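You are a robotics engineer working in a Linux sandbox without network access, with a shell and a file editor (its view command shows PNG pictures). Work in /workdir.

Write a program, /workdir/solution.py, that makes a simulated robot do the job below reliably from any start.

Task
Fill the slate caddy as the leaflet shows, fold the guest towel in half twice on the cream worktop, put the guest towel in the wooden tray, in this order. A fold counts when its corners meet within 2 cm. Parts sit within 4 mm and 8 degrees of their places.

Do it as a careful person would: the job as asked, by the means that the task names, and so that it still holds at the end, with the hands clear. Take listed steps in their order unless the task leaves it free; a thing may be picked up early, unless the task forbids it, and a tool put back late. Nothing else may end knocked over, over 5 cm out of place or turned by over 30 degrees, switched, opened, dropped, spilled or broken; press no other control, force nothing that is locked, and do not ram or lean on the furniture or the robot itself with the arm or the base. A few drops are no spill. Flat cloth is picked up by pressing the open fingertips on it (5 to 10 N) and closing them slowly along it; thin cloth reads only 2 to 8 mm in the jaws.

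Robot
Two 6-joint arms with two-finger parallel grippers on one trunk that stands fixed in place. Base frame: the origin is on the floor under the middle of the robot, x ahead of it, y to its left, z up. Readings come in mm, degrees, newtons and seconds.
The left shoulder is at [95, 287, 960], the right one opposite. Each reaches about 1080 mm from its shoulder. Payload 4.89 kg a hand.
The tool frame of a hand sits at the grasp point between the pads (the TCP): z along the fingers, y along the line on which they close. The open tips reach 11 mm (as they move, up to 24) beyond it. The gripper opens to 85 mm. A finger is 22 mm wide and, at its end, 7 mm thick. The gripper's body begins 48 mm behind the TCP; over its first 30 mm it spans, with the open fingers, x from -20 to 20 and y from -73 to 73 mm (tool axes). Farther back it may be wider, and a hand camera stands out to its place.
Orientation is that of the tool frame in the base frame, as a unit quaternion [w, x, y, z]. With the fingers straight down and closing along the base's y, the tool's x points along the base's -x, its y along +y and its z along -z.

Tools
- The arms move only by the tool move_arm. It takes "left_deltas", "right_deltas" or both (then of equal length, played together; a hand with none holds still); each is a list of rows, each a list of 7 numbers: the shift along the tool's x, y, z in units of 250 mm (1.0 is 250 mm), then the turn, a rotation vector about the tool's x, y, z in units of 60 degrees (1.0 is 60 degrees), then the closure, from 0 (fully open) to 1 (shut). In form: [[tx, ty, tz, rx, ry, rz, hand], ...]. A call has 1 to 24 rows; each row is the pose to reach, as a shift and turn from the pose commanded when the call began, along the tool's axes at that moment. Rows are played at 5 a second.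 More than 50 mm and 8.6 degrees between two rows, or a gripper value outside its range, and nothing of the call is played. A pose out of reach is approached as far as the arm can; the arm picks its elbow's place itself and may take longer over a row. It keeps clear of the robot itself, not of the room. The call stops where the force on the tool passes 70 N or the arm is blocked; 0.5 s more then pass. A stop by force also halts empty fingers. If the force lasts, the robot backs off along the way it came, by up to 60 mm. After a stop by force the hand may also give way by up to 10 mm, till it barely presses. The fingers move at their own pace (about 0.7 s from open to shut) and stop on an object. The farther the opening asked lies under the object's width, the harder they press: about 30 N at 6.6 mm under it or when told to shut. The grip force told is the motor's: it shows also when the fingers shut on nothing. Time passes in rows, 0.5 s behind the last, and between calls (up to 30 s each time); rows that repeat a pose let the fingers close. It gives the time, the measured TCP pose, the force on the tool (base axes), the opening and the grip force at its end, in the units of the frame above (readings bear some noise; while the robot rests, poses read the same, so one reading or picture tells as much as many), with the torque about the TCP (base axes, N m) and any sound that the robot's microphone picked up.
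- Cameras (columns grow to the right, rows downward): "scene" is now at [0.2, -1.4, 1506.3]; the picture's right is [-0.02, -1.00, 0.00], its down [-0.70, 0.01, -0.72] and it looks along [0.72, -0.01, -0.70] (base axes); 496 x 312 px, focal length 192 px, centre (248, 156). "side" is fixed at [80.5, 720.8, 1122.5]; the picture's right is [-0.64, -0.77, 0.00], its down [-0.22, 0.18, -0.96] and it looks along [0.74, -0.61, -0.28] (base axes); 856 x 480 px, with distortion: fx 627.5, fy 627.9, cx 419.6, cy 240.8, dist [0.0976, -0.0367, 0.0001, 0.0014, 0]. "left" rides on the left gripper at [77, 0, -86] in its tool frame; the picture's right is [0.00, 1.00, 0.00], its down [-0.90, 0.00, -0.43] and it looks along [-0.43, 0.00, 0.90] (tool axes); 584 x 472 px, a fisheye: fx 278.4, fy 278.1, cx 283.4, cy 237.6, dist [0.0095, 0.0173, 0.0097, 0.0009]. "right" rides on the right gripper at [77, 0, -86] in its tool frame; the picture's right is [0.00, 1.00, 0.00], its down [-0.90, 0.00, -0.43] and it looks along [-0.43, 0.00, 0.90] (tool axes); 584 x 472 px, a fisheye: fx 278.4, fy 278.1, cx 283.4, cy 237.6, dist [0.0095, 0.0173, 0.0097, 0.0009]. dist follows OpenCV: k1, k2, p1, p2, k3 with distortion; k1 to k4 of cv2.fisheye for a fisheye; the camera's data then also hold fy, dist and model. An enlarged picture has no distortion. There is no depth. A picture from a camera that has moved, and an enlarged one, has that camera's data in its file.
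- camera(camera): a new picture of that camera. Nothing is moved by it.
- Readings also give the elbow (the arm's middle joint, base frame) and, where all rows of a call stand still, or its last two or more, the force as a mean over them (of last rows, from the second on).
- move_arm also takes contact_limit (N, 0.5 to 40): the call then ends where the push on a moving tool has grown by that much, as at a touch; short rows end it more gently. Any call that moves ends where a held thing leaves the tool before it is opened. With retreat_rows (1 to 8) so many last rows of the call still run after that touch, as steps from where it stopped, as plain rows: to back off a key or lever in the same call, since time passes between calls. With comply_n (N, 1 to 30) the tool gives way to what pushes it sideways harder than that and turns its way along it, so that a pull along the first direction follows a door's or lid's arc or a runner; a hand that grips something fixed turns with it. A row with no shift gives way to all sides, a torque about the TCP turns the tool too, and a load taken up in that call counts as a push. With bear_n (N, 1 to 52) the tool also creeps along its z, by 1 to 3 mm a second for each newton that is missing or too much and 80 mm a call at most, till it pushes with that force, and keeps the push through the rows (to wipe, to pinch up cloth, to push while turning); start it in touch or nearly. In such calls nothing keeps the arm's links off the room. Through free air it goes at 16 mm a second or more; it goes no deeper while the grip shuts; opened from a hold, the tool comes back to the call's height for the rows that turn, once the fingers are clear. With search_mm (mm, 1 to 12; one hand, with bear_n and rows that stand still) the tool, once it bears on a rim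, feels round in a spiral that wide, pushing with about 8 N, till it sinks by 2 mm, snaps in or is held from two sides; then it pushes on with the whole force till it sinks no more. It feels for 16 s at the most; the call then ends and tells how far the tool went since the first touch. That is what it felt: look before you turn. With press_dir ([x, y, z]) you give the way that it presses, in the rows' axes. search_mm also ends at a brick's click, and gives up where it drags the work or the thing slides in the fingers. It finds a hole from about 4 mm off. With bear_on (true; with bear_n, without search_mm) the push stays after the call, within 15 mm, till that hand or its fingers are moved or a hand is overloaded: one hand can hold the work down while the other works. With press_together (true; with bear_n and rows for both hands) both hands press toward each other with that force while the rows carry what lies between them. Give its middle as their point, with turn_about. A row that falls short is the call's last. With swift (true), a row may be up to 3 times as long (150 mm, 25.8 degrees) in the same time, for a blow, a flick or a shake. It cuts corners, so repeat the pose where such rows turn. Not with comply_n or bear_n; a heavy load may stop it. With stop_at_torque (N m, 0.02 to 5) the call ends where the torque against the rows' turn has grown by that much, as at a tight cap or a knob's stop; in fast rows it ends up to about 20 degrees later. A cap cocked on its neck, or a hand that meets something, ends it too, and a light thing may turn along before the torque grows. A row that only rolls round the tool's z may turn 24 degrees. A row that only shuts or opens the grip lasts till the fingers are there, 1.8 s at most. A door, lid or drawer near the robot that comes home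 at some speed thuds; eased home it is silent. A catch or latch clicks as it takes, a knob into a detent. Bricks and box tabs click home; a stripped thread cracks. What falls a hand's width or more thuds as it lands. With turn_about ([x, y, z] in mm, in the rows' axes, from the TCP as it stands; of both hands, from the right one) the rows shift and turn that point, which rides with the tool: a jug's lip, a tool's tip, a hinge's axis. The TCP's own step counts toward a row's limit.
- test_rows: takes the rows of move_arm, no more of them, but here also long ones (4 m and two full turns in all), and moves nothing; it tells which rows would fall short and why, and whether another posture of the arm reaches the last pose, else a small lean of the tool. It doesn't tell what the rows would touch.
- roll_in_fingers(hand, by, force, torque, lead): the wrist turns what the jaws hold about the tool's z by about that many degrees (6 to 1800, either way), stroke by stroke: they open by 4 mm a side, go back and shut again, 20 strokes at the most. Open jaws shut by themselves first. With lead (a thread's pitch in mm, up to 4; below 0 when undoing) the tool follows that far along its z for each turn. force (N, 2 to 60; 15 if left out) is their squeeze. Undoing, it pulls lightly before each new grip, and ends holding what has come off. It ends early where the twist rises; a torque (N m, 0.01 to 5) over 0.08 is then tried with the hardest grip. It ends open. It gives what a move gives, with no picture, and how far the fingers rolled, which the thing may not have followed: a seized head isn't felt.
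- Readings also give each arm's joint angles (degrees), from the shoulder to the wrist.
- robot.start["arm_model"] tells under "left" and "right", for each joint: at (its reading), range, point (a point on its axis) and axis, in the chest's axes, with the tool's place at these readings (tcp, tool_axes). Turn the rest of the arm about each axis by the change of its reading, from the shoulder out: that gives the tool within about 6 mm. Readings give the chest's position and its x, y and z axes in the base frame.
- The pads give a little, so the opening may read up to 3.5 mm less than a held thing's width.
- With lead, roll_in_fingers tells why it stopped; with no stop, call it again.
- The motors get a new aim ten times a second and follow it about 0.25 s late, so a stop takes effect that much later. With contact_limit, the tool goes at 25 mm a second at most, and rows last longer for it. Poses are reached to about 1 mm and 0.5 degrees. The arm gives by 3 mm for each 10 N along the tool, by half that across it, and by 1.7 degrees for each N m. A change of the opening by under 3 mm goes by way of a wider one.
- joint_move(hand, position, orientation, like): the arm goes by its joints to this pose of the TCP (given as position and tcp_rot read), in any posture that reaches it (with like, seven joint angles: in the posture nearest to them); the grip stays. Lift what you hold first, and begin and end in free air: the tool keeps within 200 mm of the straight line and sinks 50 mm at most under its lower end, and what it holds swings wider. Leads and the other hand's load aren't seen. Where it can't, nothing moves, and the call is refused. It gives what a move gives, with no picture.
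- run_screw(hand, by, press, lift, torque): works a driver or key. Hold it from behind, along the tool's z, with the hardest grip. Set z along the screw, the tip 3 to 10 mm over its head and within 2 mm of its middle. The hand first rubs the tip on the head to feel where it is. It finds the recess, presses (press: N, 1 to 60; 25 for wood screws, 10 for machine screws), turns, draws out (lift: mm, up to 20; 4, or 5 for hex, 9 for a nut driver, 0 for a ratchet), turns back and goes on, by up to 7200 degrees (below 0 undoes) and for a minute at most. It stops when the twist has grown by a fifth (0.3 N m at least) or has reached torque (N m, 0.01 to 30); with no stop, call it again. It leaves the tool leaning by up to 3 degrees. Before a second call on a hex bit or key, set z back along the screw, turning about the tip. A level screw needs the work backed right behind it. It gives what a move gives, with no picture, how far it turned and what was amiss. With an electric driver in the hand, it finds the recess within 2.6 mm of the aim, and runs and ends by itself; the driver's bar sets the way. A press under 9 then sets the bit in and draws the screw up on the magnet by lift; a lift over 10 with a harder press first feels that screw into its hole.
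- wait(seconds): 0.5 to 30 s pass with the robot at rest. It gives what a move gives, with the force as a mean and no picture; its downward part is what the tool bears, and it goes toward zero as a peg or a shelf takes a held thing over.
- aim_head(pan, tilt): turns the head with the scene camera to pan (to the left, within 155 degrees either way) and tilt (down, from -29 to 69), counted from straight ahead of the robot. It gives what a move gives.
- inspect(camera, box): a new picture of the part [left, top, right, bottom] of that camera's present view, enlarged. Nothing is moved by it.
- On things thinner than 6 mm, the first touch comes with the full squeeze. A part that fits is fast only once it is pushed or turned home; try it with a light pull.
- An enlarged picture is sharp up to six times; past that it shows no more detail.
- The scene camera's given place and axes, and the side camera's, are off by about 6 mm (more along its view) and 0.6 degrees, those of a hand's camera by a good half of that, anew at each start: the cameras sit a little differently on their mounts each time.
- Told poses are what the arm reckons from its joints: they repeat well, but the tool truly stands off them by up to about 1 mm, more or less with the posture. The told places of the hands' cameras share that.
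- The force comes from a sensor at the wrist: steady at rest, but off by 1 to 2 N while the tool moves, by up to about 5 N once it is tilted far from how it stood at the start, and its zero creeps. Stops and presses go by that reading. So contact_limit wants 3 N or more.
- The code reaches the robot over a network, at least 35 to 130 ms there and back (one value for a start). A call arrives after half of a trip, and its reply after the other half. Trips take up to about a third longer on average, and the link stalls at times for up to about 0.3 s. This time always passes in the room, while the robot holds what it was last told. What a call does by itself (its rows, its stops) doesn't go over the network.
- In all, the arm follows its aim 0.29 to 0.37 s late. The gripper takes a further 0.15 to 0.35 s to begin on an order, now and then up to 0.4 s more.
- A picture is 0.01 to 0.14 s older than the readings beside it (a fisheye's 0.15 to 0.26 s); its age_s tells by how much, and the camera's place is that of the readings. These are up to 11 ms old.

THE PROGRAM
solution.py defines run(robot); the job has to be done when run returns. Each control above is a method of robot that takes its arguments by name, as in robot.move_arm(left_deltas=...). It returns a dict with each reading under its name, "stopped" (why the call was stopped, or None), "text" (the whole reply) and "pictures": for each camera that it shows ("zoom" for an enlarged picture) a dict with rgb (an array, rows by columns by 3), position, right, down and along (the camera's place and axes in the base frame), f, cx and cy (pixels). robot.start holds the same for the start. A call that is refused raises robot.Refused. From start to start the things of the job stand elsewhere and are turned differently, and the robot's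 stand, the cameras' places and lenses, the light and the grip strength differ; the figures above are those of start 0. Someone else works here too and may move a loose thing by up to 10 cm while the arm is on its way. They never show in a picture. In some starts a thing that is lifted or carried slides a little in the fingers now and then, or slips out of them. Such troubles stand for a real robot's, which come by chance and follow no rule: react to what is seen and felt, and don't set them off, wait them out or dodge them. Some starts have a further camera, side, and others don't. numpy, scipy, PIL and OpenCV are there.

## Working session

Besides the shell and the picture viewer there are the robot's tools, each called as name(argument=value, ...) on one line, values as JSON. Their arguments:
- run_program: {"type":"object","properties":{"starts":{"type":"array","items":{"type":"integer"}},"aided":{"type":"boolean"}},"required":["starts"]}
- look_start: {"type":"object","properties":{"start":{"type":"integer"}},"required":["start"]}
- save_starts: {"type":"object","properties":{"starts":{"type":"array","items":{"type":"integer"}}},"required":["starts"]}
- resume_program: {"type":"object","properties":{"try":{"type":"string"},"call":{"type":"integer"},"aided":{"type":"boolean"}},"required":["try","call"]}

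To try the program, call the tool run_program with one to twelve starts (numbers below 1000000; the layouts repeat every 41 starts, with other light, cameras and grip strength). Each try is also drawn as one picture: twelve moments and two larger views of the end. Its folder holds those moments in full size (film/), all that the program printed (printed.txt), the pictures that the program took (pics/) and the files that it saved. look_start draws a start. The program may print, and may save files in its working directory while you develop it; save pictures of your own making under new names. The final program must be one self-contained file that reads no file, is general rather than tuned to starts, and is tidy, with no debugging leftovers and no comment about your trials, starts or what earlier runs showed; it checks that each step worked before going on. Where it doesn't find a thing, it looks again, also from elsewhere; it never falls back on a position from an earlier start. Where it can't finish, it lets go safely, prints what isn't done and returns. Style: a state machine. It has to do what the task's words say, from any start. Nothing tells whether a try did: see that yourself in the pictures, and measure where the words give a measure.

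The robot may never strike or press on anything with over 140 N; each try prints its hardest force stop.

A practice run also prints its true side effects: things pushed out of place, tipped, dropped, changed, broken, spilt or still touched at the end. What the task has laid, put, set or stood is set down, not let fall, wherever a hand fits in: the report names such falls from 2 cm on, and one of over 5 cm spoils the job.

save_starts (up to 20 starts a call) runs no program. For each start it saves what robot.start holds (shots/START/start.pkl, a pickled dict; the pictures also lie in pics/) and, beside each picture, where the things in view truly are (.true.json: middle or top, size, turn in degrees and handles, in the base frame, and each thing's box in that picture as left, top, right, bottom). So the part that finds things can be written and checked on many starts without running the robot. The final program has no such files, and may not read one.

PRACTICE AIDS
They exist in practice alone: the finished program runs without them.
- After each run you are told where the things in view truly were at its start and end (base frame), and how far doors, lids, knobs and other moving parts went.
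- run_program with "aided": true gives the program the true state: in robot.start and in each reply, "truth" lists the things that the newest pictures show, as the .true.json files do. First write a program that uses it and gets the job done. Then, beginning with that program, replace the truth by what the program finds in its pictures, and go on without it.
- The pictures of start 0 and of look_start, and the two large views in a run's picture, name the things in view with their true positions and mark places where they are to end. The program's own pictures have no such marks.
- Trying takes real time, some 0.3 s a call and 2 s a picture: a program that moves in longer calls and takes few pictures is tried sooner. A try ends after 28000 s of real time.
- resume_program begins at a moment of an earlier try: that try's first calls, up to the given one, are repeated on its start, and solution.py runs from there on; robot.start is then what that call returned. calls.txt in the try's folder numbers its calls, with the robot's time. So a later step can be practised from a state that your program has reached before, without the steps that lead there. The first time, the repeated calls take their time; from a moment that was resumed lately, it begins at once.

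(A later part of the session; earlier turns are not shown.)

View /workdir/out/m.png

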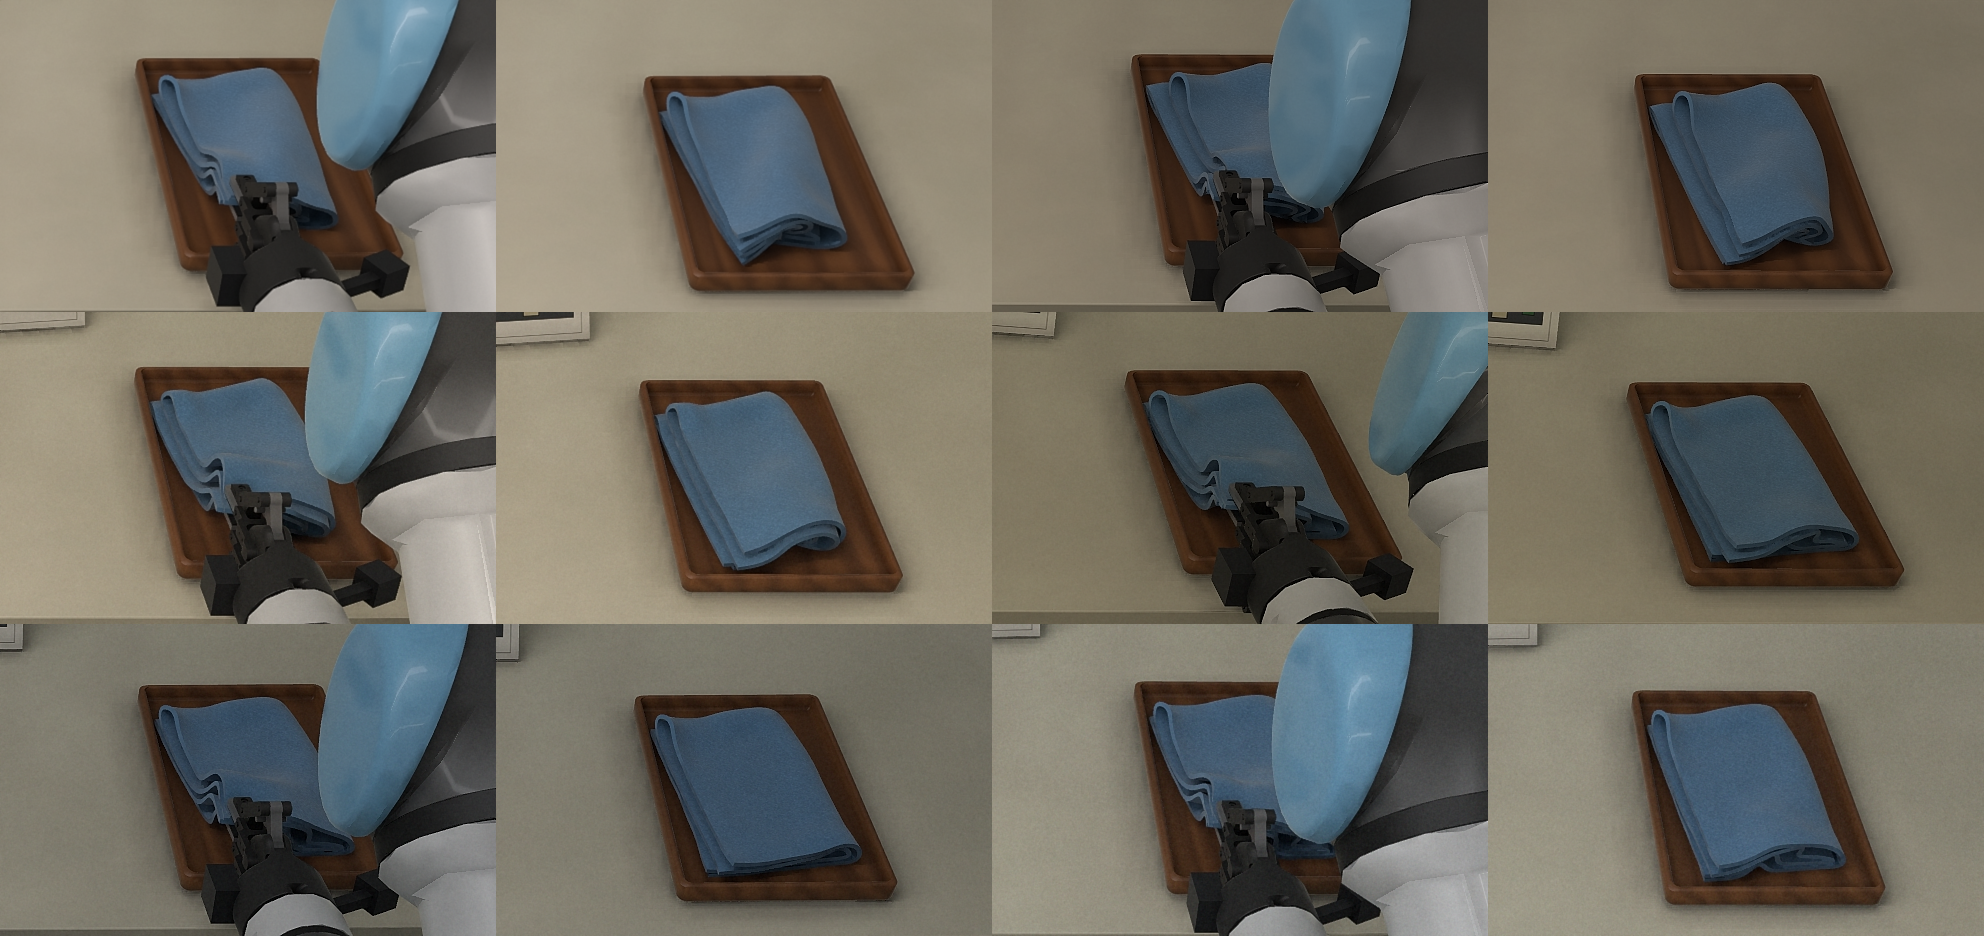

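```bash
cd /workdir; nproc; for s in 0 1; do echo == $s; grep -vE "cal |coarse|front|track caddy|pinch l" runs/031_start$s/log.txt | cut -c1-200 | sed -n 4,75p; done
```

```text
2
== 0
[22 31s] STATE pick_towel
[26 34s]     towel heap [[858 17 743] [818 -114 743] [831 -202 752] [909 -4 744]] open 0.25 top 807.0
[28 39s] tip [838.6 -203.8 750.0] 42.6 [[832.7 -202.7 750.0] 80.9] nearest true 1.83
[32 52s] STATE raise_towel
[33 56s] STATE seek_flap
[36 63s]   look yaw 112 holds c2@24 B r72 az26 dz-246
[38 67s]   look yaw 86 holds c2@24 B r74 az1 dz-245
[40 71s]   look yaw 137 holds c2@24 B r74 az57 dz-246
[42 76s]   look yaw 60 holds c2@25 B r77 az-17 dz-244
[45 83s]   look yaw 164 holds c2@24 B r77 az90 dz-246 B(e3 d251 a80 s-11)
[47 85s]   look yaw 164 holds c2@23 B r83 az98 dz-244 B(e2 d252 a80 s-10)
[49 86s]   look yaw 164 holds c2@23 B r79 az94 dz-246 B(e2 d252 a80 s-11)
[51 88s]   look yaw 164 holds c2@23 B r83 az98 dz-244 B(e1 d228 a110 s-40)
[53 90s]   look yaw 164 holds c2@23 B r78 az90 dz-246 B(e1 d234 a109 s-37)
[55 91s]   look yaw 164 holds c2@23 B r83 az97 dz-244 B(e1 d228 a109 s-40)
[57 93s]   look yaw 164 holds c2@23 B r79 az90 dz-246 B(e1 d234 a107 s-36)
[59 94s]   look yaw 164 holds c2@23 B r82 az97 dz-244 B(e1 d229 a109 s-39)
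[60 96s]    flap [-12.0 82.0 -245.4] d 259.0 doubt 1.79 dir -52.6 slope -15.8 err c1[13 -3 0]
[60 96s] STATE take_flap
[64 102s] TAKE way -55.0 w 2.70 corner in tool c1[6 0 20]
[64 102s] STATE hand_over
[68 111s]     towel handed over [[765 -30 828] [721 5 1235] [670 -71 1019] [674 -17 746]] open 0.14 top 1241.0
[68 111s] STATE seek_flap
[71 117s]   look yaw -100 holds c1@21 B r82 az-122 dz-236
[73 121s]   look yaw -126 holds c1@21 B r80 az-150 dz-242 x(e66 d291 a93 s-43)
[75 122s]   look yaw -126 holds c1@21 B r81 az-151 dz-241 x(e69 d294 a101 s-45)
[77 124s]   look yaw -126 holds c1@21 B r71 az-168 dz-239
[79 128s]   look yaw -74 holds c1@22 B r86 az-95 dz-235 x(e18 d259 a114 s-20)
[81 130s]   look yaw -74 holds c1@22 B r84 az-99 dz-235 x(e18 d261 a103 s-22)
[83 131s]   look yaw -74 holds c1@22 B r87 az-88 dz-237
[85 136s]   look yaw -152 holds c1@21 B r72 az175 dz-247
[88 143s]   look yaw -48 holds c1@22 B r88 az-57 dz-237 B(e2 d236 a92 s-7)
[90 144s]   look yaw -48 holds c1@22 B r82 az-78 dz-233
[93 152s]   look yaw -178 holds c1@21 B r64 az130 dz-252
[96 160s]   look yaw -22 holds c1@21 B r87 az-48 dz-234 B(e3 d232 a99 s-16)
[98 162s]   look yaw -22 holds c1@21 B r87 az-32 dz-238
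[100 165s]   look yaw 4 holds c1@21 B r83 az-29 dz-235
[102 169s]   look yaw 30 holds c1@21 B r85 az3 dz-240
[104 172s]   look yaw 56 holds c1@20 B r80 az11 dz-242
[106 175s]   look yaw 82 holds c1@21 B r78 az32 dz-246
[108 179s]   look yaw 108 holds c1@20 B r70 az49 dz-250
[110 182s]   look yaw 134 holds c1@21 B r69 az75 dz-252
[110 182s] STATE drop_towel
[118 209s] STATE pick_towel
[123 216s]     towel heap [[762 -119 743] [709 147 747] [971 77 746] [703 -185 743]] open 0.54 top 779.0
[125 221s] tip [723.9 -235.7 750.0] 115.2 [[713.1 -235.2 750.0] 105.4] nearest true 51.2
[129 229s] STATE raise_towel
[130 232s] STATE seek_flap
[133 240s]   look yaw 112 holds c3@73 B r66 az-6 dz-166
[135 243s]   look yaw 85 holds c3@72 B r60 az-28 dz-169
[137 247s]   look yaw 137 holds c3@72 B r65 az20 dz-166
[139 252s]   look yaw 60 holds c3@73 B r48 az-72 dz-180 B(e6 d187 a116 s-37)
[141 254s]   look yaw 60 holds c3@73 B r47 az-78 dz-180 B(e3 d185 a104 s-33)
[143 255s]   look yaw 60 holds c3@73 B r47 az-74 dz-180 B(e4 d186 a101 s-32)
[145 257s]   look yaw 60 holds c3@73 B r48 az-74 dz-180
[148 264s]   look yaw 163 holds c3@72 B r48 az27 dz-184
[151 272s]   look yaw 33 holds c3@73 B r37 az-139 dz-193
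[153 275s]   look yaw 7 holds c3@71 B r38 az-154 dz-194
[155 278s]   look yaw -19 holds c3@72 B r39 az168 dz-195
[157 282s]   look yaw -45 holds c3@72 B r40 az141 dz-194
[159 285s]   look yaw -71 holds c3@72 B r41 az104 dz-194
[161 288s]   look yaw -97 holds c3@71 B r43 az77 dz-195 B(e1 d192 a108 s-39)
[163 290s]   look yaw -97 holds c3@71 B r43 az67 dz-196 B(e1 d196 a106 s-37)
[165 292s]   look yaw -97 holds c3@71 B r42 az71 dz-196 B(e1 d195 a107 s-38)
[167 294s]   look yaw -97 holds c3@72 B r43 az73 dz-196 x(e41 d211 a81 s20) B(e1 d195 a92 s-22)
[169 295s]   look yaw -97 holds c3@71 B r42 az74 dz-196 x(e40 d210 a80 s20) B(e1 d196 a91 s-21)
[169 295s]    flap [-32.8 33.4 -213.7] d 218.8 doubt 33.8 dir -66.4 slope -15.6 err c0[44 7 18]
[169 295s]    flap [13.2 41.0 -195.7] d 200.3 doubt 1.06 dir -67.9 slope -16.7 err c0[-2 0 0]
[169 295s] STATE take_flap
[173 302s] TAKE way -70.0 w 2.70 corner in tool c0[10 0 2]
[173 302s] STATE hand_over
[177 315s] EXC ^^^^^^^^^^^^^^^^^^^^^^^^^^^^
== 1
[22 30s] STATE pick_towel
[26 32s]     towel heap [[797 -95 743] [720 -204 743] [708 -289 745] [840 -131 744]] open 0.26 top 805.0
[28 36s] tip [712.3 -293.5 750.0] 62.6 [[708.3 -291.1 750.0] 84.2] nearest true 2.08
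[32 45s] STATE raise_towel
[33 49s] STATE seek_flap
[36 56s]   look yaw 112 holds c2@14 B r80 az-166 dz-222 B(e2 d226 a109 s-21) x(e15 d234 a63 s23)
[38 58s]   look yaw 112 holds c2@14 B r75 az-165 dz-223
[40 61s]   look yaw 87 holds c2@13 B r72 az173 dz-223
[42 65s]   look yaw 138 holds c2@14 B r80 az-143 dz-222 B(e1 d226 a99 s-15)
[44 66s]   look yaw 138 holds c2@14 B r80 az-144 dz-223 B(e1 d226 a100 s-16)
[46 68s]   look yaw 138 holds c2@14 B r81 az-145 dz-222
[48 73s]   look yaw 60 holds c2@14 B r73 az146 dz-226
[51 79s]   look yaw 165 holds c2@12 B r94 az-131 dz-224 x(e83 d294 a118 s-52)
[53 81s]   look yaw 165 holds c2@12 B r93 az-131 dz-225 x(e82 d296 a115 s-52)
[55 82s]   look yaw 165 holds c2@12 B r97 az-132 dz-224 x(e83 d292 a116 s-51)
[57 83s]   look yaw 165 holds c2@12 B r94 az-131 dz-225 x(e82 d295 a115 s-51)
[59 85s]   look yaw 165 holds c2@12 B r92 az-131 dz-225 x(e82 d296 a115 s-52)
[61 86s]   look yaw 165 holds c2@12 B r93 az-130 dz-224 B(e1 d227 a95 s-16)
[63 88s]   look yaw 165 holds c2@12 B r94 az-131 dz-224 B(e1 d227 a96 s-15)
[63 88s]    flap [93.7 -160.3 -254.5] d 315.0 doubt 68.4 dir -15.9 slope -11.0 err c1[-155 89 31]
[66 95s]   look yaw 34 holds c2@11 B r87 az117 dz-228
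[68 98s]   look yaw 8 holds c2@12 B r86 az97 dz-228 x(e64 d309 a103 s-50) B(e0 d231 a96 s-18)
[70 100s]   look yaw 8 holds c2@12 B r88 az96 dz-227 x(e65 d308 a107 s-50) B(e1 d231 a95 s-18)
[72 102s]   look yaw 8 holds c2@12 B r86 az96 dz-228 B(e1 d209 a101 s-24)
[74 103s]   look yaw 8 holds c2@12 B r87 az97 dz-227 B(e0 d208 a101 s-25)
[74 103s]    flap [-95.8 87.4 -265.1] d 295.1 doubt 5.09 dir -146.2 slope -29.5 err c1[86 -1 38]
[74 103s]    flap [-11.2 86.9 -227.1] d 243.4 doubt 1.74 dir -94.8 slope -19.7 err c1[1 -1 0]
[74 103s] STATE take_flap
[78 110s] TAKE way -95.0 w 2.80 corner in tool c1[11 0 3]
[78 110s] STATE hand_over
[82 119s]     towel handed over [[630 -51 841] [668 -59 1250] [589 -88 1038] [711 -40 774]] open 0.14 top 1255.0
[82 119s] STATE seek_flap
[85 125s]   look yaw -100 holds c1@10 B r66 az28 dz-214
[87 128s]   look yaw -126 holds c1@10 B r74 az-3 dz-216
[89 132s]   look yaw -74 holds c1@9 B r72 az34 dz-215
[91 136s]   look yaw -152 holds c1@9 B r73 az-3 dz-224
[94 143s]   look yaw -48 holds c1@9 B r69 az69 dz-219
[97 150s]   look yaw -178 holds c1@9 B r74 az-29 dz-228
[100 158s]   look yaw -22 holds c1@8 B r64 az101 dz-220 B(e2 d218 a108 s-34)
[102 160s]   look yaw -22 holds c1@8 B r65 az97 dz-219 B(e1 d217 a113 s-38)
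[104 162s]   look yaw -22 holds c1@8 B r65 az103 dz-219 B(e2 d222 a68 s7)
[106 163s]   look yaw -22 holds c1@8 B r66 az108 dz-219 B(e2 d221 a65 s12)
[108 164s]   look yaw -22 holds c1@8 B r65 az104 dz-219 B(e2 d222 a66 s9)
[108 164s]    flap [-11.0 65.8 -217.1] d 227.2 doubt 4.10 dir -125.1 slope -15.5 err c2[-5 -3 -1]
[110 167s]   look yaw 4 holds c1@8 B r65 az129 dz-217 B(e0 d207 a82 s-11)
[112 169s]   look yaw 4 holds c1@8 B r66 az143 dz-218 B(e0 d200 a82 s-13)
[114 170s]   look yaw 4 holds c1@8 B r65 az138 dz-218 B(e1 d203 a81 s-13)
[116 171s]   look yaw 4 holds c1@8 B r65 az139 dz-218 B(e0 d202 a83 s-13)
[118 173s]   look yaw 4 holds c1@8 B r64 az142 dz-218 B(e0 d220 a86 s-19)
[120 175s]   look yaw 4 holds c1@8 B r64 az139 dz-218 B(e0 d220 a87 s-19)
[120 175s]    flap [-50.1 41.4 -218.3] d 227.7 doubt 0.67 dir -81.3 slope -17.2 err c2[2 1 0]
[122 178s]   look yaw 30 holds c1@8 B r66 az167 dz-218
[124 181s]   look yaw 56 holds c1@8 B r65 az-170 dz-220
[126 184s]   look yaw 82 holds c1@8 B r66 az-70 dz-226 B(e4 d224 a93 s-21)
[128 185s]   look yaw 82 holds c1@8 B r71 az-61 dz-226 B(e3 d223 a86 s-19) x(e37 d236 a106 s21)
[130 187s]   look yaw 82 holds c1@8 B r68 az-66 dz-226
[132 190s]   look yaw 108 holds c1@8 B r68 az-42 dz-227 B(e2 d239 a86 s-21)
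[134 192s]   look yaw 108 holds c1@8 B r70 az-31 dz-228
[136 195s]   look yaw 134 holds c1@8 B r69 az-18 dz-229
[136 195s] STATE drop_towel
[144 220s] STATE pick_towel
[149 227s]     towel heap [[766 -333 749] [654 -99 743] [758 -158 743] [760 -322 743]] open 0.35 top 780.0
[151 232s] tip [694.6 -189.7 750.0] 126.6 [[693.4 -189.4 750.0] 120.6] nearest true 71.9
[155 240s] STATE raise_towel
[156 245s] STATE seek_flap
[159 252s]   look yaw 112 holds c2@55 B r27 az-155 dz-173
[161 255s]   look yaw 86 holds c2@54 B r25 az-172 dz-173
[163 259s]   look yaw 138 holds c2@54 B r26 az-128 dz-174 x(e29 d159 a99 s-30)
[165 260s]   look yaw 138 holds c2@54 B r26 az-126 dz-174 x(e30 d160 a98 s-30)
[167 262s]   look yaw 138 holds c2@54 B r26 az-128 dz-174
[169 267s]   look yaw 61 holds c2@54 B r21 az164 dz-174
[172 273s]   look yaw 164 holds c2@54 B r24 az-89 dz-175
```

```bash
cd /workdir; for s in 3 16 17; do echo == $s; awk '/STATE drop_towel/{exit} {print}' runs/031_start$s/log.txt | grep -E "tip |TAKE|handed|look|flap \[|STOP" | sed -E 's/ +/ /g; s/look yaw//; s/holds //' | cut -c1-130 | awk '{k=$3; if ($3 ~ /^-?[0-9]+$/) { if (k==last && $0 !~ /B\(/) next; last=k}; print}' | head -48; done
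```

```text
== 3
[28 39s] tip [813.8 -280.6 750.0] 48.5 [[810.0 -280.2 750.0] 84.0] nearest true 3.01
[36 60s]  113 c2@19 B r67 az-77 dz-225 B(e2 d222 a117 s-49)
[40 65s]  138 c2@18 B r82 az-91 dz-222 B(e2 d220 a112 s-47)
[42 66s]  138 c2@18 B r75 az-89 dz-226 B(e2 d223 a118 s-51)
[44 68s]  138 c2@18 B r77 az-88 dz-224 B(e1 d222 a119 s-52)
[48 74s]  87 c2@18 B r78 az-110 dz-223 B(e1 d221 a90 s-28)
[50 75s]  87 c2@18 B r79 az-123 dz-225 B(e2 d216 a87 s-26)
[54 82s]  164 c2@17 B r81 az-64 dz-223 x(e51 d280 a121 s-49)
[59 90s]  60 c2@16 B r71 az-132 dz-224 B(e1 d211 a88 s-25)
[61 91s]  60 c2@16 B r77 az-132 dz-222 B(e1 d207 a90 s-29)
[63 92s]  60 c2@16 B r77 az-133 dz-222 B(e1 d207 a89 s-28)
[65 95s]  60 c2@16 B r76 az-132 dz-222 B(e2 d222 a94 s-30)
[67 96s]  60 c2@16 B r74 az-133 dz-222 B(e2 d223 a95 s-29)
[67 96s] flap [-52.9 -55.6 -221.3] d 234.2 doubt 1.91 dir 74.7 slope -28.6 err c1[2 2 -1]
[70 104s]  -96 c2@14 B r78 az82 dz-224 B(e1 d224 a95 s-31)
[72 106s]  -96 c2@14 B r73 az98 dz-225 B(e2 d227 a95 s-31)
[74 107s]  -96 c2@14 B r71 az85 dz-227 B(e2 d227 a92 s-28)
[76 109s]  -96 c2@14 B r73 az83 dz-226 B(e1 d219 a106 s-41)
[78 111s]  -96 c2@14 B r76 az88 dz-224 B(e1 d214 a106 s-42)
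[80 112s]  -96 c2@14 B r76 az84 dz-224 B(e1 d217 a105 s-40)
[80 112s] flap [4.14 74.3 -225.7] d 237.7 doubt 5.38 dir -72.9 slope -29.1 err c1[4 2 1]
[84 119s] TAKE way -75.0 w 2.70 corner in tool c1[11 0 1]
[89 132s] towel handed over [[625 -73 841] [667 -55 1253] [554 -63 1049] [645 -141 768]] open 0.13 top 1256.0
[92 138s]  -100 c1@10 B r116 az-155 dz-207
[94 141s]  -126 c1@9 B r116 az178 dz-210 x(e25 d248 a96 s-48)
[98 147s]  -75 c1@9 B r102 az89 dz-194
[100 152s]  -152 c1@9 B r68 az-24 dz-214
[103 158s]  -48 c1@9 B r53 az53 dz-215
[106 166s]  -178 c1@9 B r68 az-40 dz-218 B(e2 d216 a82 s-14)
[108 167s]  -178 c1@9 B r67 az-43 dz-218 B(e2 d216 a84 s-16)
[113 178s]  -22 c1@10 B r50 az101 dz-217 B(e6 d217 a99 s-17)
[115 179s]  -22 c1@10 B r51 az90 dz-216 B(e1 d223 a72 s8)
[117 181s]  -22 c1@10 B r49 az98 dz-217 B(e5 d217 a98 s-16)
[119 182s]  -22 c1@10 B r52 az92 dz-216 B(e2 d222 a84 s-4)
[121 184s]  -22 c1@10 B r50 az95 dz-216 B(e2 d221 a86 s-5)
[125 189s]  4 c1@9 B r50 az135 dz-215 B(e1 d216 a104 s-29)
[127 190s]  4 c1@9 B r50 az123 dz-215 B(e1 d216 a107 s-31)
[131 196s]  30 c1@9 B r53 az148 dz-214 B(e2 d196 a99 s-27)
[133 197s]  30 c1@9 B r55 az159 dz-213 B(e2 d190 a115 s-45)
[135 199s]  30 c1@9 B r54 az150 dz-214 B(e2 d196 a98 s-26)
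[137 200s]  30 c1@9 B r55 az158 dz-213 B(e2 d190 a113 s-43)
[139 201s]  30 c1@9 B r54 az150 dz-213 B(e1 d195 a102 s-29)
[144 208s]  56 c1@9 B r55 az179 dz-214
[146 212s]  82 c1@9 B r58 az-104 dz-219
[148 215s]  108 c1@9 B r57 az-78 dz-221
[150 218s]  134 c1@8 B r61 az-48 dz-222 B(e3 d220 a87 s-18)
[152 220s]  134 c1@8 B r63 az-45 dz-221 B(e3 d220 a84 s-15)
== 16
[28 37s] tip [711.8 -62.3 750.0] 77.3 [[710.1 -60.3 750.0] 83.1] nearest true 2.50
[36 61s]  118 c2@14 B r46 az-16 dz-224
[38 64s]  92 c2@14 B r45 az-43 dz-224
[40 68s]  144 c2@14 B r43 az3 dz-224 x(e132 d293 a120 s-51)
[44 75s]  66 c2@14 B r43 az-71 dz-225 B(e3 d222 a113 s-42)
[46 76s]  66 c2@14 B r43 az-73 dz-225 B(e2 d223 a108 s-37)
[51 84s]  170 c2@13 B r37 az0 dz-227 x(e129 d262 a119 s-49)
[58 95s]  40 c2@12 B r44 az-112 dz-227 B(e2 d226 a97 s-26)
[60 96s]  40 c2@12 B r46 az-103 dz-226 B(e2 d224 a98 s-28)
[62 98s]  40 c2@12 B r45 az-106 dz-227 B(e2 d227 a83 s-15)
[64 100s]  40 c2@12 B r44 az-107 dz-227 B(e2 d227 a81 s-13)
[64 100s] flap [-10.7 -46.0 -224.6] d 229.5 doubt 0.21 dir 101.6 slope -21.3 err c1[-2 4 -3]
[67 109s]  -142 c2@10 B r54 az90 dz-230 B(e1 d222 a106 s-34)
[69 110s]  -142 c2@10 B r50 az82 dz-231 B(e1 d226 a106 s-34)
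[71 111s]  -142 c2@10 B r52 az87 dz-230 B(e0 d223 a105 s-34)
[73 113s]  -142 c2@10 B r47 az81 dz-232 B(e1 d228 a105 s-32)
[75 114s]  -142 c2@10 B r51 az86 dz-231 B(e1 d225 a105 s-32)
[78 117s]  -142 c2@10 B r50 az85 dz-231 B(e0 d232 a89 s-18)
[80 119s]  -142 c2@10 B r49 az83 dz-231 B(e1 d232 a88 s-17)
[80 119s] flap [2.55 49.9 -231.1] d 236.4 doubt 0.26 dir -73.6 slope -18.1 err c1[3 -1 0]
[84 125s] TAKE way -75.0 w 4.00 corner in tool c1[9 1 6]
[89 138s] towel handed over [[713 -6 905] [668 8 1248] [621 -87 1039] [606 -20 1092]] open 0.12 top 1253.0
[92 144s]  -100 c1@11 B r97 az-118 dz-216 B(e3 d222 a111 s22)
[96 148s]  -126 c1@11 B r95 az-148 dz-217
[98 153s]  -74 c1@11 B r97 az-97 dz-215 B(e3 d220 a96 s16)
[100 154s]  -74 c1@11 B r98 az-101 dz-214 B(e3 d220 a100 s18)
[108 160s] flap [-69.8 -75.2 -223.6] d 246.0 doubt 48.2 dir 91.8 slope 18.7 err c2[54 -21 9]
[108 160s] flap [-75.8 -78.0 -221.2] d 246.5 doubt 41.7 dir 44.5 slope 11.3 err c2[60 -18 7]
[110 165s]  -152 c1@10 B r94 az179 dz-218
[113 171s]  -48 c1@11 B r99 az-75 dz-213 x(e33 d206 a97 s9)
[117 175s]  -48 c1@10 B r98 az-74 dz-213 B(e6 d219 a63 s23)
[119 176s]  -48 c1@10 B r98 az-72 dz-214 B(e4 d218 a66 s19)
[119 176s] flap [-5.72 -82.0 -219.1] d 234.0 doubt 27.3 dir -133.7 slope -12.4 err c2[36 -11 5]
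[122 183s]  -178 c1@10 B r93 az155 dz-219
[125 191s]  -22 c1@10 B r96 az-51 dz-214
[127 195s]  4 c1@11 B r96 az-26 dz-216 x(e138 d159 a118 s-50)
[133 201s]  30 c1@10 B r97 az-2 dz-217 x(e82 d180 a114 s-50)
[139 208s]  56 c1@10 B r95 az21 dz-219
[141 211s]  82 c1@10 B r94 az48 dz-220 x(e97 d166 a114 s-44)
[147 217s]  108 c1@11 B r91 az74 dz-224
[149 220s]  134 c1@11 B r8 az174 dz-234
== 17
[28 38s] tip [653.7 -39.0 750.0] 83.0 [[653.3 -36.4 750.0] 84.0] nearest true 1.42
[36 62s]  -82 c2@14 B r71 az52 dz-216 B(e2 d216 a115 s-34)
[38 64s]  -82 c2@14 B r70 az49 dz-217 B(e3 d217 a113 s-31)
[40 66s]  -82 c2@14 B r69 az50 dz-217 x(e21 d228 a112 s-25) x(e15 d231 a83 s23) B(e3 d226 a88 s-5)
[42 67s]  -82 c2@14 B r71 az55 dz-216 B(e3 d223 a97 s-16)
[46 70s]  -82 c2@14 B r71 az53 dz-216 B(e3 d223 a99 s-18)
[49 73s] flap [35.4 45.3 -219.3] d 226.7 doubt 23.2 dir -124.9 slope -28.3 err c1[10 8 2]
[51 76s]  -108 c2@14 B r79 az-3 dz-218
[53 80s]  -56 c2@13 B r79 az88 dz-213 B(e1 d201 a104 s-39)
[55 82s]  -56 c2@13 B r82 az66 dz-215 B(e3 d216 a102 s-26)
[57 84s]  -56 c2@13 B r79 az93 dz-212 B(e1 d196 a106 s-41)
[59 85s]  -56 c2@13 B r78 az97 dz-212 B(e1 d194 a106 s-43)
[61 86s]  -56 c2@13 B r80 az82 dz-213 B(e1 d205 a104 s-33)
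[64 90s]  -56 c2@13 B r80 az86 dz-213 B(e1 d214 a94 s-28)
[66 91s]  -56 c2@13 B r79 az93 dz-212 B(e1 d214 a92 s-28)
[66 91s] flap [9.78 79.7 -213.3] d 227.9 doubt 2.34 dir -96.5 slope -29.5 err c1[-14 -1 1]
[70 100s] TAKE way -95.0 w 3.20 corner in tool c1[10 0 5]
[75 111s] towel handed over [[647 35 837] [668 10 1250] [605 18 1027] [735 1 766]] open 0.14 top 1251.0
[78 118s]  -100 c1@11 B r64 az88 dz-222
[80 121s]  -126 c1@10 B r59 az70 dz-225
[82 125s]  -74 c1@10 B r57 az144 dz-224 B(e1 d227 a91 s-24)
[84 126s]  -74 c1@10 B r58 az138 dz-224 B(e1 d226 a92 s-25)
[86 128s]  -74 c1@10 B r59 az138 dz-223 B(e1 d226 a90 s-25)
[88 130s]  -74 c1@10 B r60 az137 dz-223 B(e2 d210 a79 s-14)
[90 132s]  -74 c1@10 B r59 az138 dz-223 B(e3 d210 a79 s-13)
[90 132s] flap [-45.6 40.7 -223.6] d 231.8 doubt 1.28 dir -90.6 slope -20.3 err c2[2 -1 0]
[93 141s]  108 c1@10 B r75 az25 dz-231
[95 144s]  82 c1@9 B r62 az-57 dz-225 B(e0 d230 a95 s-34)
[97 146s]  82 c1@9 B r63 az-62 dz-225 B(e1 d227 a100 s-39)
[99 147s]  82 c1@9 B r63 az-44 dz-227 B(e2 d235 a105 s-42)
[103 152s]  134 c1@10 B r76 az55 dz-233 x(e70 d275 a116 s-46)
[109 160s]  56 c1@10 B r66 az-66 dz-224 B(e1 d226 a101 s-41)
[111 162s]  56 c1@10 B r77 az-28 dz-226 B(e2 d243 a93 s-30)
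[113 164s]  56 c1@10 B r77 az-30 dz-226 B(e2 d243 a94 s-31)
[115 166s]  56 c1@10 B r66 az-61 dz-224 B(e2 d222 a86 s-23)
[117 167s]  56 c1@10 B r71 az-44 dz-225 B(e2 d222 a84 s-20)
[119 168s]  56 c1@10 B r77 az-33 dz-226 B(e2 d221 a86 s-22)
[121 170s]  56 c1@10 B r75 az-38 dz-225 B(e2 d221 a86 s-23)
[123 172s]  56 c1@10 B r70 az-50 dz-225 B(e2 d222 a84 s-21)
[124 173s] flap [65.0 -44.7 -225.4] d 238.8 doubt 13.8 dir 81.7 slope -22.1 err c2[-33 -13 1]
[126 176s]  30 c1@9 B r64 az-95 dz-224 B(e4 d222 a108 s-38)
[130 181s]  4 c1@10 B r66 az-114 dz-223
[132 184s]  -22 c1@10 B r63 az-147 dz-223 x(e49 d270 a108 s-44)
[140 192s]  -48 c1@10 B r63 az167 dz-222 B(e1 d227 a87 s-19) x(e125 d299 a104 s-52)
[142 194s]  -48 c1@10 B r63 az160 dz-222 B(e1 d226 a87 s-21) x(e134 d301 a96 s-52)
[147 202s]  -152 c1@9 B r68 az53 dz-222
[149 206s]  -178 c1@10 B r65 az27 dz-223
```

```bash
cd /workdir; cat dev/hang.py; for s in 4 5 9 11 12 22 40; do echo == $s; awk '/STATE lay_towel/{exit} {print}' runs/031_start$s/log.txt | grep -E "tip |TAKE|stretched|STOP|look" | sed -E 's/ +/ /g; s/look yaw//; s/holds //' | cut -c1-90 | awk '{k=$3; if ($3 ~ /^-?[0-9]+$/) { if (k==last) next; last=k; printf "%s:%s %s %s%s | ", $3,$4,$6,$7,($0~/B\(/?"*":""); next}; print ""; print}' | grep -v '^$'; done
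```

```text
# hang.py run_start first last [step] ...: strips of hanging views
from vv import *
rows=[]
for spec in sys.argv[1:]:
    r,a,b,*st=spec.split(':'); fs=sorted(glob.glob(f'/workdir/runs/{r}/v*.pkl')); row=[]
    D=[x for x in map(loadv,fs) if x[2]['tag']=='hang'][int(a):int(b):int(st[0]) if st else 1]
    for v,T,d in D[:13]:
        h=max(HANDS,key=lambda h:d['aim'][h]['p'][2]); top=d['aim'][h]['p']; f=unit((top-v.origin)[:2])
        g=np.mgrid[10:-510:-1.8,130:-130:-1.8]; P=top+g[0][...,None]*UP+g[1][...,None]*at(across(f),0)
        im=v.sample(v.project(P),v.rgb); im=np.clip(im*(190/np.percentile(im,90)),0,255).astype(np.uint8)
        for i,c in enumerate(d['truth']['guest towel']['own_corners']):
            ray=np.array(c)-v.origin; q=v.origin+ray*((top-v.origin)[:2]@f)/(ray[:2]@f)-top
            cv2.circle(im,(int((130-q[:2]@across(f))/1.8),int((10-q[2])/1.8)),4,[(255,0,0),(0,255,0),(255,255,0),(255,0,255)][i],1,cv2.LINE_AA)
        row.append(im)
    rows.append(np.hstack(row+[row[0]*0]*(13-len(row))))
cv2.imwrite('/workdir/out/m.png',np.vstack(rows)[...,::-1])
== 4
[28 36s] tip [804.1 -111.1 750.0] 47.1 [[788.3 -107.4 750.0] 87.7] nearest true 3.63
112:c2@16 r72 az-11 | 86:c2@16 r78 az-27 | 138:c2@15 r70 az15 | 60:c2@18 r75 az-55 | 164:c2@15 r73 az38* | 34:c2@15 r57 az-76* | -148:c2@13 r56 az86* | 
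[71 110s] TAKE way -80.0 w 3.20 corner in tool c1[10 0 6]
-100:c1@11 r70 az22 | -126:c1@9 r75 az-4 | -74:c1@9 r68 az81 | -152:c1@8 r75 az-27 | -48:c1@9 r67 az97* | 134:c1@10 r68 az-64* | 
[115 179s] TAKE way 80.0 w 3.20 corner in tool c2[10 0 4]
[119 191s] stretched 262 l [656, 54, 1190] F[0.8, -1.7, 0.1] w2.9 r [657, -207, 1190] F[0.
== 5
[28 37s] tip [716.1 -118.3 750.0] 77.2 [[712.6 -115.4 750.0] 83.3] nearest true 1.73
114:c2@16 r76 az-9 | 88:c2@16 r71 az-32 | 140:c2@15 r78 az14 | 62:c2@15 r68 az-82* | -120:c2@13 r70 az98* | 
[61 94s] TAKE way -60.0 w 3.30 corner in tool c1[11 0 3]
-100:c1@13 r65 az66 | -126:c1@13 r64 az30 | -74:c1@14 r65 az77 | -152:c1@14 r67 az-19 | -48:c1@14 r64 az100 | -178:c1@15 r68 az-31 | -22:c1@14 r67 az119* | 4:c1@14 r70 az137* | 30:c1@14 r71 az164* | 56:c1@14 r73 az-171 | 82:c1@14 r65 az-138 | 108:c1@14 r71 az-109 | 134:c1@14 r73 az-75* | 
[148 206s] TAKE way 55.0 w 3.30 corner in tool c2[13 0 1]
[152 219s] stretched 256 l [656, 106, 1190] F[0.0, -2.8, -0.4] w3.0 r [656, -149, 1190] F[
== 9
[28 37s] tip [697.0 -156.1 750.0] 77.4 [[696.6 -152.5 750.0] 85.6] nearest true 1.70
-88:c2@13 r68 az-16 | -114:c2@13 r63 az-37 | -62:c2@13 r67 az10 | -139:c2@13 r56 az-57 | -36:c2@11 r65 az35* | 
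[56 89s] TAKE way -105.0 w 2.80 corner in tool c1[11 0 -2]
-100:c1@10 r84 az-17 | -126:c1@10 r92 az-62 | -74:c1@9 r87 az6 | -152:c1@9 r87 az-75* | -48:c1@9 r94 az18 | -178:c1@9 r80 az-90* | 
[108 161s] TAKE way 105.0 w 2.80 corner in tool c2[15 0 2]
[111 170s] stretched 258 l [656, 54, 1191] F[0.4, -1.0, -0.2] w2.8 r [656, -202, 1190] F[0
== 11
[28 37s] tip [768.5 -296.1 750.0] 45.6 [[763.9 -294.4 750.0] 79.8] nearest true 1.02
112:c2@16 r73 az-176* | 86:c2@16 r76 az155 | 138:c2@16 r73 az-154 | 60:c2@15 r79 az125 | 164:c2@15 r75 az-134* | 34:c2@15 r76 az99* | 8:c2@15 r78 az72* | 
[82 114s] TAKE way -105.0 w 2.60 corner in tool c1[11 0 0]
-100:c1@11 r107 az-92* | -126:c1@11 r102 az-96 | -74:c1@9 r107 az-67 | -152:c1@9 r92 az-100* | 
[122 166s] TAKE way 105.0 w 3.30 corner in tool c2[11 0 5]
[125 174s] stretched 261 l [705, -45, 1190] F[0.0, -1.7, -0.2] w2.6 r [704, -305, 1190] F[
== 12
[28 39s] tip [743.4 -178.4 750.0] 62.5 [[740.4 -176.9 750.0] 82.5] nearest true 1.01
112:c2@15 r74 az-10 | 85:c2@15 r73 az-37 | 137:c2@15 r72 az18 | 60:c2@16 r70 az-74* | 163:c2@15 r68 az29 | 33:c2@15 r72 az-104* | -123:c2@12 r84 az87* | 
[75 122s] TAKE way -80.0 w 2.90 corner in tool c1[14 0 2]
-100:c1@14 r102 az-61 | -126:c1@14 r100 az-88* | -74:c1@14 r102 az-43 | -152:c1@14 r84 az-73 | -48:c1@14 r101 az-23 | -178:c1@15 r89 az-110* | 
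[130 199s] TAKE way 105.0 w 2.90 corner in tool c2[13 0 7]
[133 208s] stretched 258 l [705, 53, 1190] F[0.1, -2.3, -0.3] w2.9 r [705, -203, 1189] F[0
== 22
[28 37s] tip [678.5 -223.7 750.0] 69.8 [[677.5 -222.5 750.0] 81.9] nearest true 2.15
112:c2@12 r67 az-54 | 87:c2@13 r77 az-74* | 138:c2@12 r70 az-44 | 61:c2@14 r80 az-146* | 
[54 82s] TAKE way -0.00 w 2.80 corner in tool c1[12 -1 1]
-100:c1@13 r103 az-82* | -126:c1@13 r103 az-107 | -74:c1@13 r102 az-48* | -152:c1@14 r100 az-115* | 
[95 136s] TAKE way 105.0 w 3.20 corner in tool c2[9 -1 4]
[98 144s] stretched 259 l [653, -45, 1189] F[0.1, -2.1, -0.2] w2.8 r [653, -304, 1190] F[0
== 40
[28 40s] tip [734.7 -147.0 750.0] 68.8 [[737.8 -147.8 750.0] 84.5] nearest true 1.42
114:c2@17 r79 az154 | 89:c2@17 r78 az131 | 140:c2@17 r84 az-179 | 63:c2@16 r77 az111 | 167:c2@14 r84 az-150* | 36:c2@13 r87 az87* | 
[75 115s] TAKE way -105.0 w 2.70 corner in tool c1[11 0 4]
-100:c1@13 r68 az154* | 56:c1@9 r79 az-12 | 82:c1@9 r87 az29 | 30:c1@8 r81 az-36* | 
[113 171s] TAKE way 90.0 w 2.70 corner in tool c2[15 0 -6]
[116 181s] stretched 257 l [656, 106, 1190] F[-0.1, -1.5, -0.6] w2.7 r [656, -150, 1190] F
```

```bash
cd /workdir; for s in 0 1 3 16 17; do awk '/STATE hand_over/{exit} /look yaw/{n++} END{printf "%d ", n}' runs/031_start$s/log.txt; done; echo; dev/py dev/hang.py 031_start0:12:25 031_start1:22:35 031_start3:22:35 031_start16:19:32
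```

```text
12 19 22 21 15 
```

View /workdir/out/m.png

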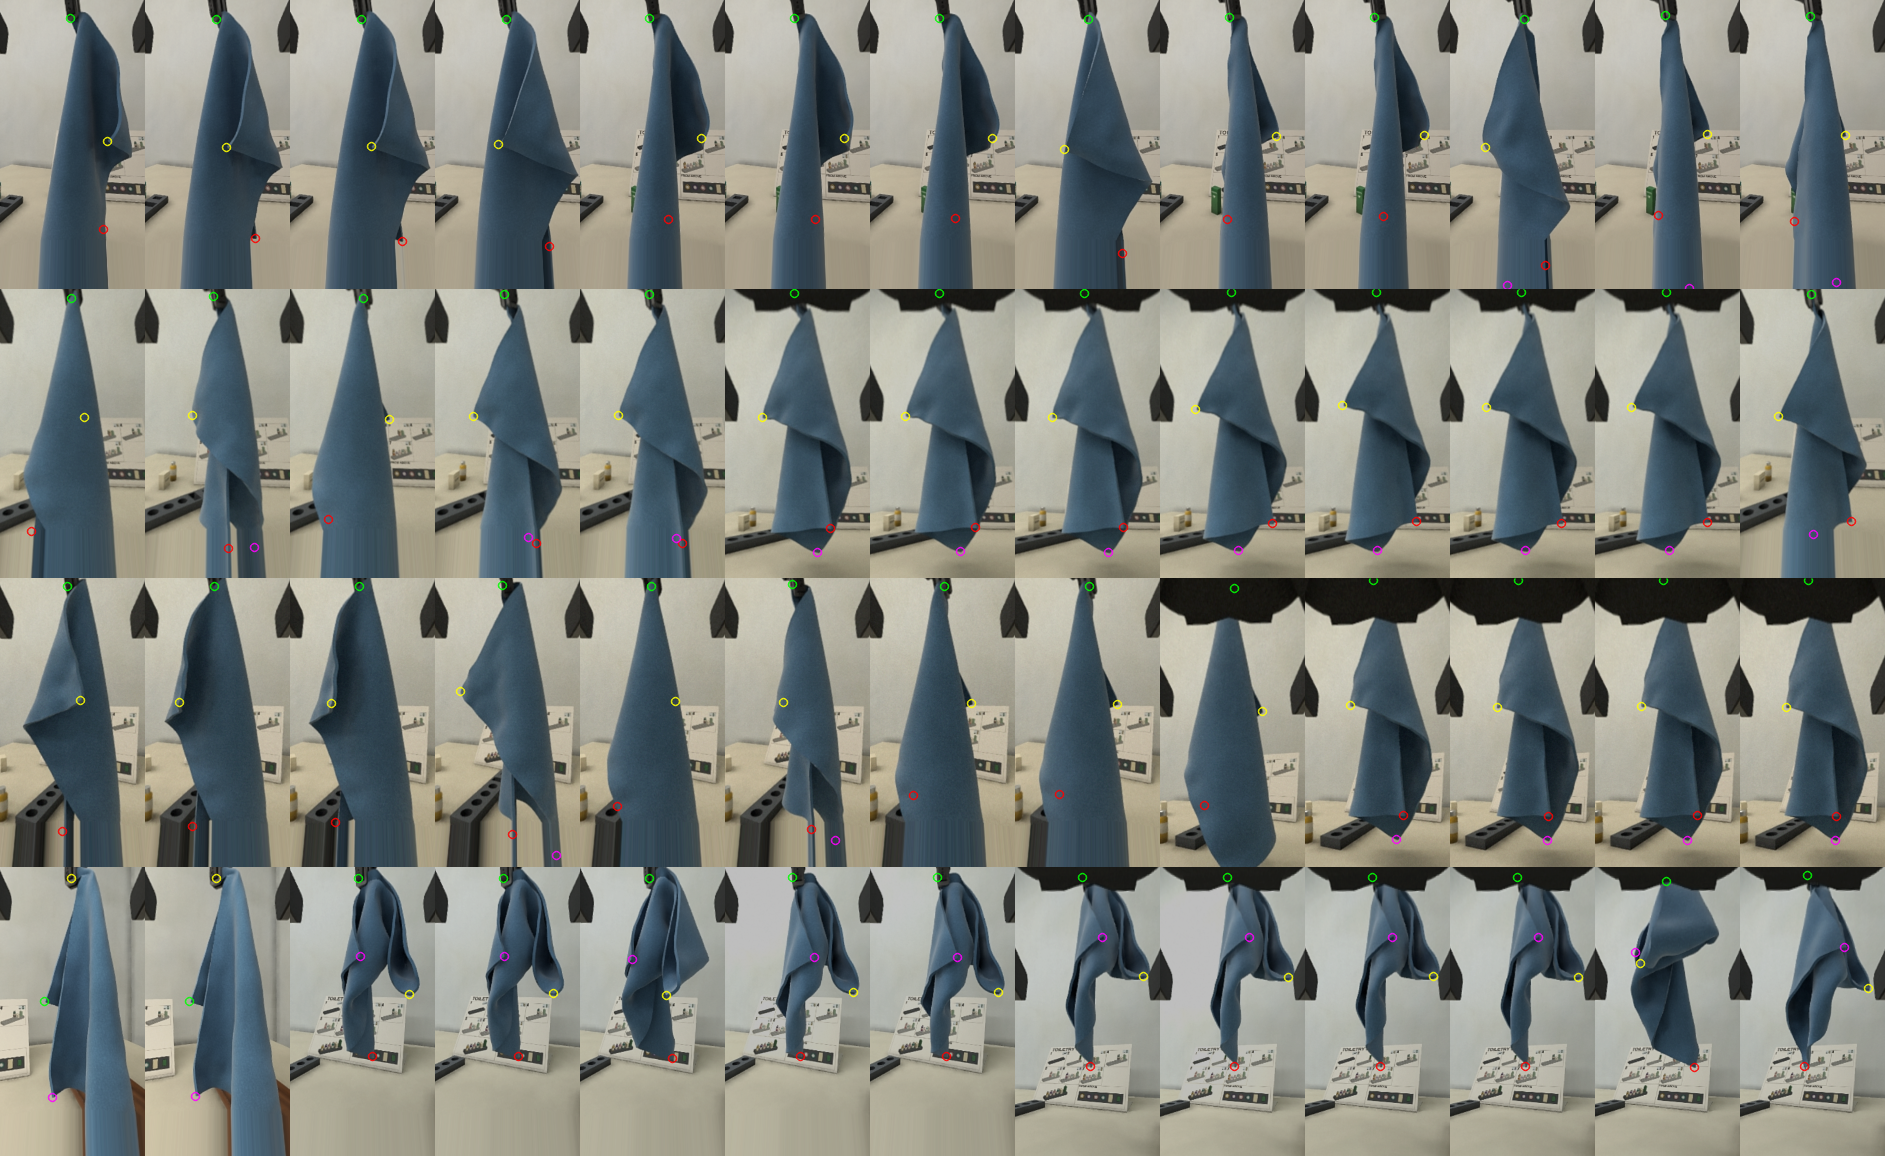

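```bash
cd /workdir; for f in runs/026_start*/log.txt runs/031_start*/log.txt; do awk -v f=$f '/STATE/{prev=cur; cur=$NF} /stretched/{st=$4} /TAKE/{tk=$5" w"$7" "$11$12$13} /handed over/{h=1; p=prev} h&&/look yaw/{ $1=$2=$3=""; print substr(f,6,11), p, (p=="stretch_towel"?st:""), tk, "->", $4,$5,$7,$9,$10,$11,$12; h=0}' $f; done; grep -h -B3 -A12 "EXC" runs/031_start4/log.txt | cut -c1-170 | head -60
```

```text
026_start0/ take_flap  -85.0 w3.10 c1[906] -> yaw -100 c1@10 r66 az167 dz-232 B(e1
026_start1/ take_flap  -100.0 w2.80 c1[1201] -> yaw -100 c1@13 r103 az-80 dz-216 B(e2
026_start1/ stretch_towel 189 105.0 w2.80 c2[1008] -> yaw 100 c2@12 r116 az108 dz-232 
026_start11 take_flap  -105.0 w2.60 c1[10010] -> yaw -100 c1@15 r104 az-105 dz-219 B(e1
026_start12 take_flap  -55.0 w2.90 c2[1008] -> yaw -100 c2@12 r93 az-164 dz-218 
026_start16 take_flap  -65.0 w2.90 c1[1107] -> yaw -100 c1@13 r46 az115 dz-225 
026_start17 take_flap  -105.0 w3.20 c1[1106] -> yaw -100 c1@13 r96 az-44 dz-224 
026_start23 take_flap  -80.0 w3.20 c1[905] -> yaw -100 c1@11 r68 az71 dz-219 
026_start4/ take_flap  -50.0 w2.90 c1[10-113] -> yaw -100 c1@17 r98 az-71 dz-219 B(e2
026_start5/ take_flap  -70.0 w3.00 c1[10013] -> yaw -100 c1@15 r114 az-81 dz-223 B(e2
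026_start9/ take_flap  -105.0 w3.10 c1[1005] -> yaw -100 c1@10 r54 az148 dz-226 B(e2
026_start9/ take_flap  -105.0 w3.80 c3[-93862] -> yaw -100 c3@67 r97 az-101 dz-259 B(e0
031_start0/ take_flap  -55.0 w2.70 c1[6020] -> yaw -100 c1@21 r82 az-122 dz-236 
031_start1/ take_flap  -95.0 w2.80 c1[1103] -> yaw -100 c1@10 r66 az28 dz-214 
031_start11 take_flap  -105.0 w2.60 c1[1100] -> yaw -100 c1@11 r107 az-92 dz-216 B(e0
031_start11 take_flap  -55.0 w2.60 c3[1003] -> yaw -100 c3@10 r63 az70 dz-234 
031_start12 take_flap  -80.0 w2.90 c1[1402] -> yaw -100 c1@14 r102 az-61 dz-212 
031_start16 take_flap  -75.0 w4.00 c1[916] -> yaw -100 c1@11 r97 az-118 dz-216 B(e3
031_start16 take_flap  -0.00 w2.30 c3[5112] -> yaw -100 c3@13 r87 az10 dz-242 
031_start17 take_flap  -95.0 w3.20 c1[1005] -> yaw -100 c1@11 r64 az88 dz-222 
031_start17 take_flap  -75.0 w6.50 c3[-133245] -> yaw -100 c1@140 r20 az169 dz-304 x(e42
031_start17 stretch_towel 234 0.00 w2.50 c0[1009] -> yaw 100 c0@13 r45 az-169 dz-280 
031_start22 take_flap  -0.00 w2.80 c1[12-11] -> yaw -100 c1@13 r103 az-82 dz-221 B(e1
031_start3/ take_flap  -75.0 w2.70 c1[1101] -> yaw -100 c1@10 r116 az-155 dz-207 
031_start3/ take_flap  -0.00 w2.30 c3[9010] -> yaw -100 c3@13 r112 az-107 dz-227 B(e0
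031_start4/ take_flap  -80.0 w3.20 c1[1006] -> yaw -100 c1@11 r70 az22 dz-208 
031_start4/ take_flap  105.0 w4.00 c0[-13-669] -> yaw 100 c0@87 r53 az-70 dz-194 B(e2
031_start40 take_flap  -105.0 w2.70 c1[1104] -> yaw -100 c1@13 r68 az154 dz-218 B(e2
031_start5/ take_flap  -60.0 w3.30 c1[1103] -> yaw -100 c1@13 r65 az66 dz-209 
031_start5/ take_flap  -50.0 w4.80 c0[9019] -> yaw -100 c0@21 r60 az14 dz-268 x(e183
031_start9/ take_flap  -105.0 w2.80 c1[110-2] -> yaw -100 c1@10 r84 az-17 dz-226 
031_start9/ take_flap  55.0 w3.80 c0[-4419-21] -> yaw 100 c3@213 r56 az-174 dz-350 x(e144
031_start9/ stretch_towel 194 -0.00 w3.10 c2[816] -> yaw -100 c2@15 r41 az-179 dz-272 
[257 453s] STATE stretch_towel
[259 459s] stretched 185 l [655, 35, 1190] F[0.2, -4.3, 0.0] w2.9 r [656, -148, 1191] F[-0.3, 5.4, -0.7] w3.6
[259 459s] STATE hand_over
[260 463s] EXC ^^^^^^^^^^^^^^^^^^^^^^^^^^^^
  File "solution.py", line 1735, in move
    stopped = self.arms.move(goals, **options)
  File "solution.py", line 284, in move
    return self.play({hand: poses + poses[-1:] * hold for hand, poses in played.items()}, **options)
           ~~~~~~~~~^^^^^^^^^^^^^^^^^^^^^^^^^^^^^^^^^^^^^^^^^^^^^^^^^^^^^^^^^^^^^^^^^^^^^^^^^^^^^^^^
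  File "solution.py", line 265, in play
    raise Trouble("an arm fell short of its pose")
<run_path>.Trouble: an arm fell short of its pose

[260 463s] STATE recover
[260 463s] STATE put_towel_down
[260 463s] STATE drop_towel
[262 470s] EXC  [READY[hand].but(gap=now.gap)]}, step=30)
    ~~~~~~~~~~~~~~^^^^^^^^^^^^^^^^^^^^^^^^^^^^^^^^^^^^^^^^^^^^^^^^^^^^^^^
  File "solution.py", line 284, in move
    return self.play({hand: poses + poses[-1:] * hold for hand, poses in played.items()}, **options)
           ~~~~~~~~~^^^^^^^^^^^^^^^^^^^^^^^^^^^^^^^^^^^^^^^^^^^^^^^^^^^^^^^^^^^^^^^^^^^^^^^^^^^^^^^^
  File "solution.py", line 265, in play
    raise Trouble("an arm fell short of its pose")
<run_path>.Trouble: an arm fell short of its pose

[262 470s] STATE recover
[262 470s] STATE put_towel_down
[262 470s] STATE drop_towel
[268 488s] STATE pick_towel
```

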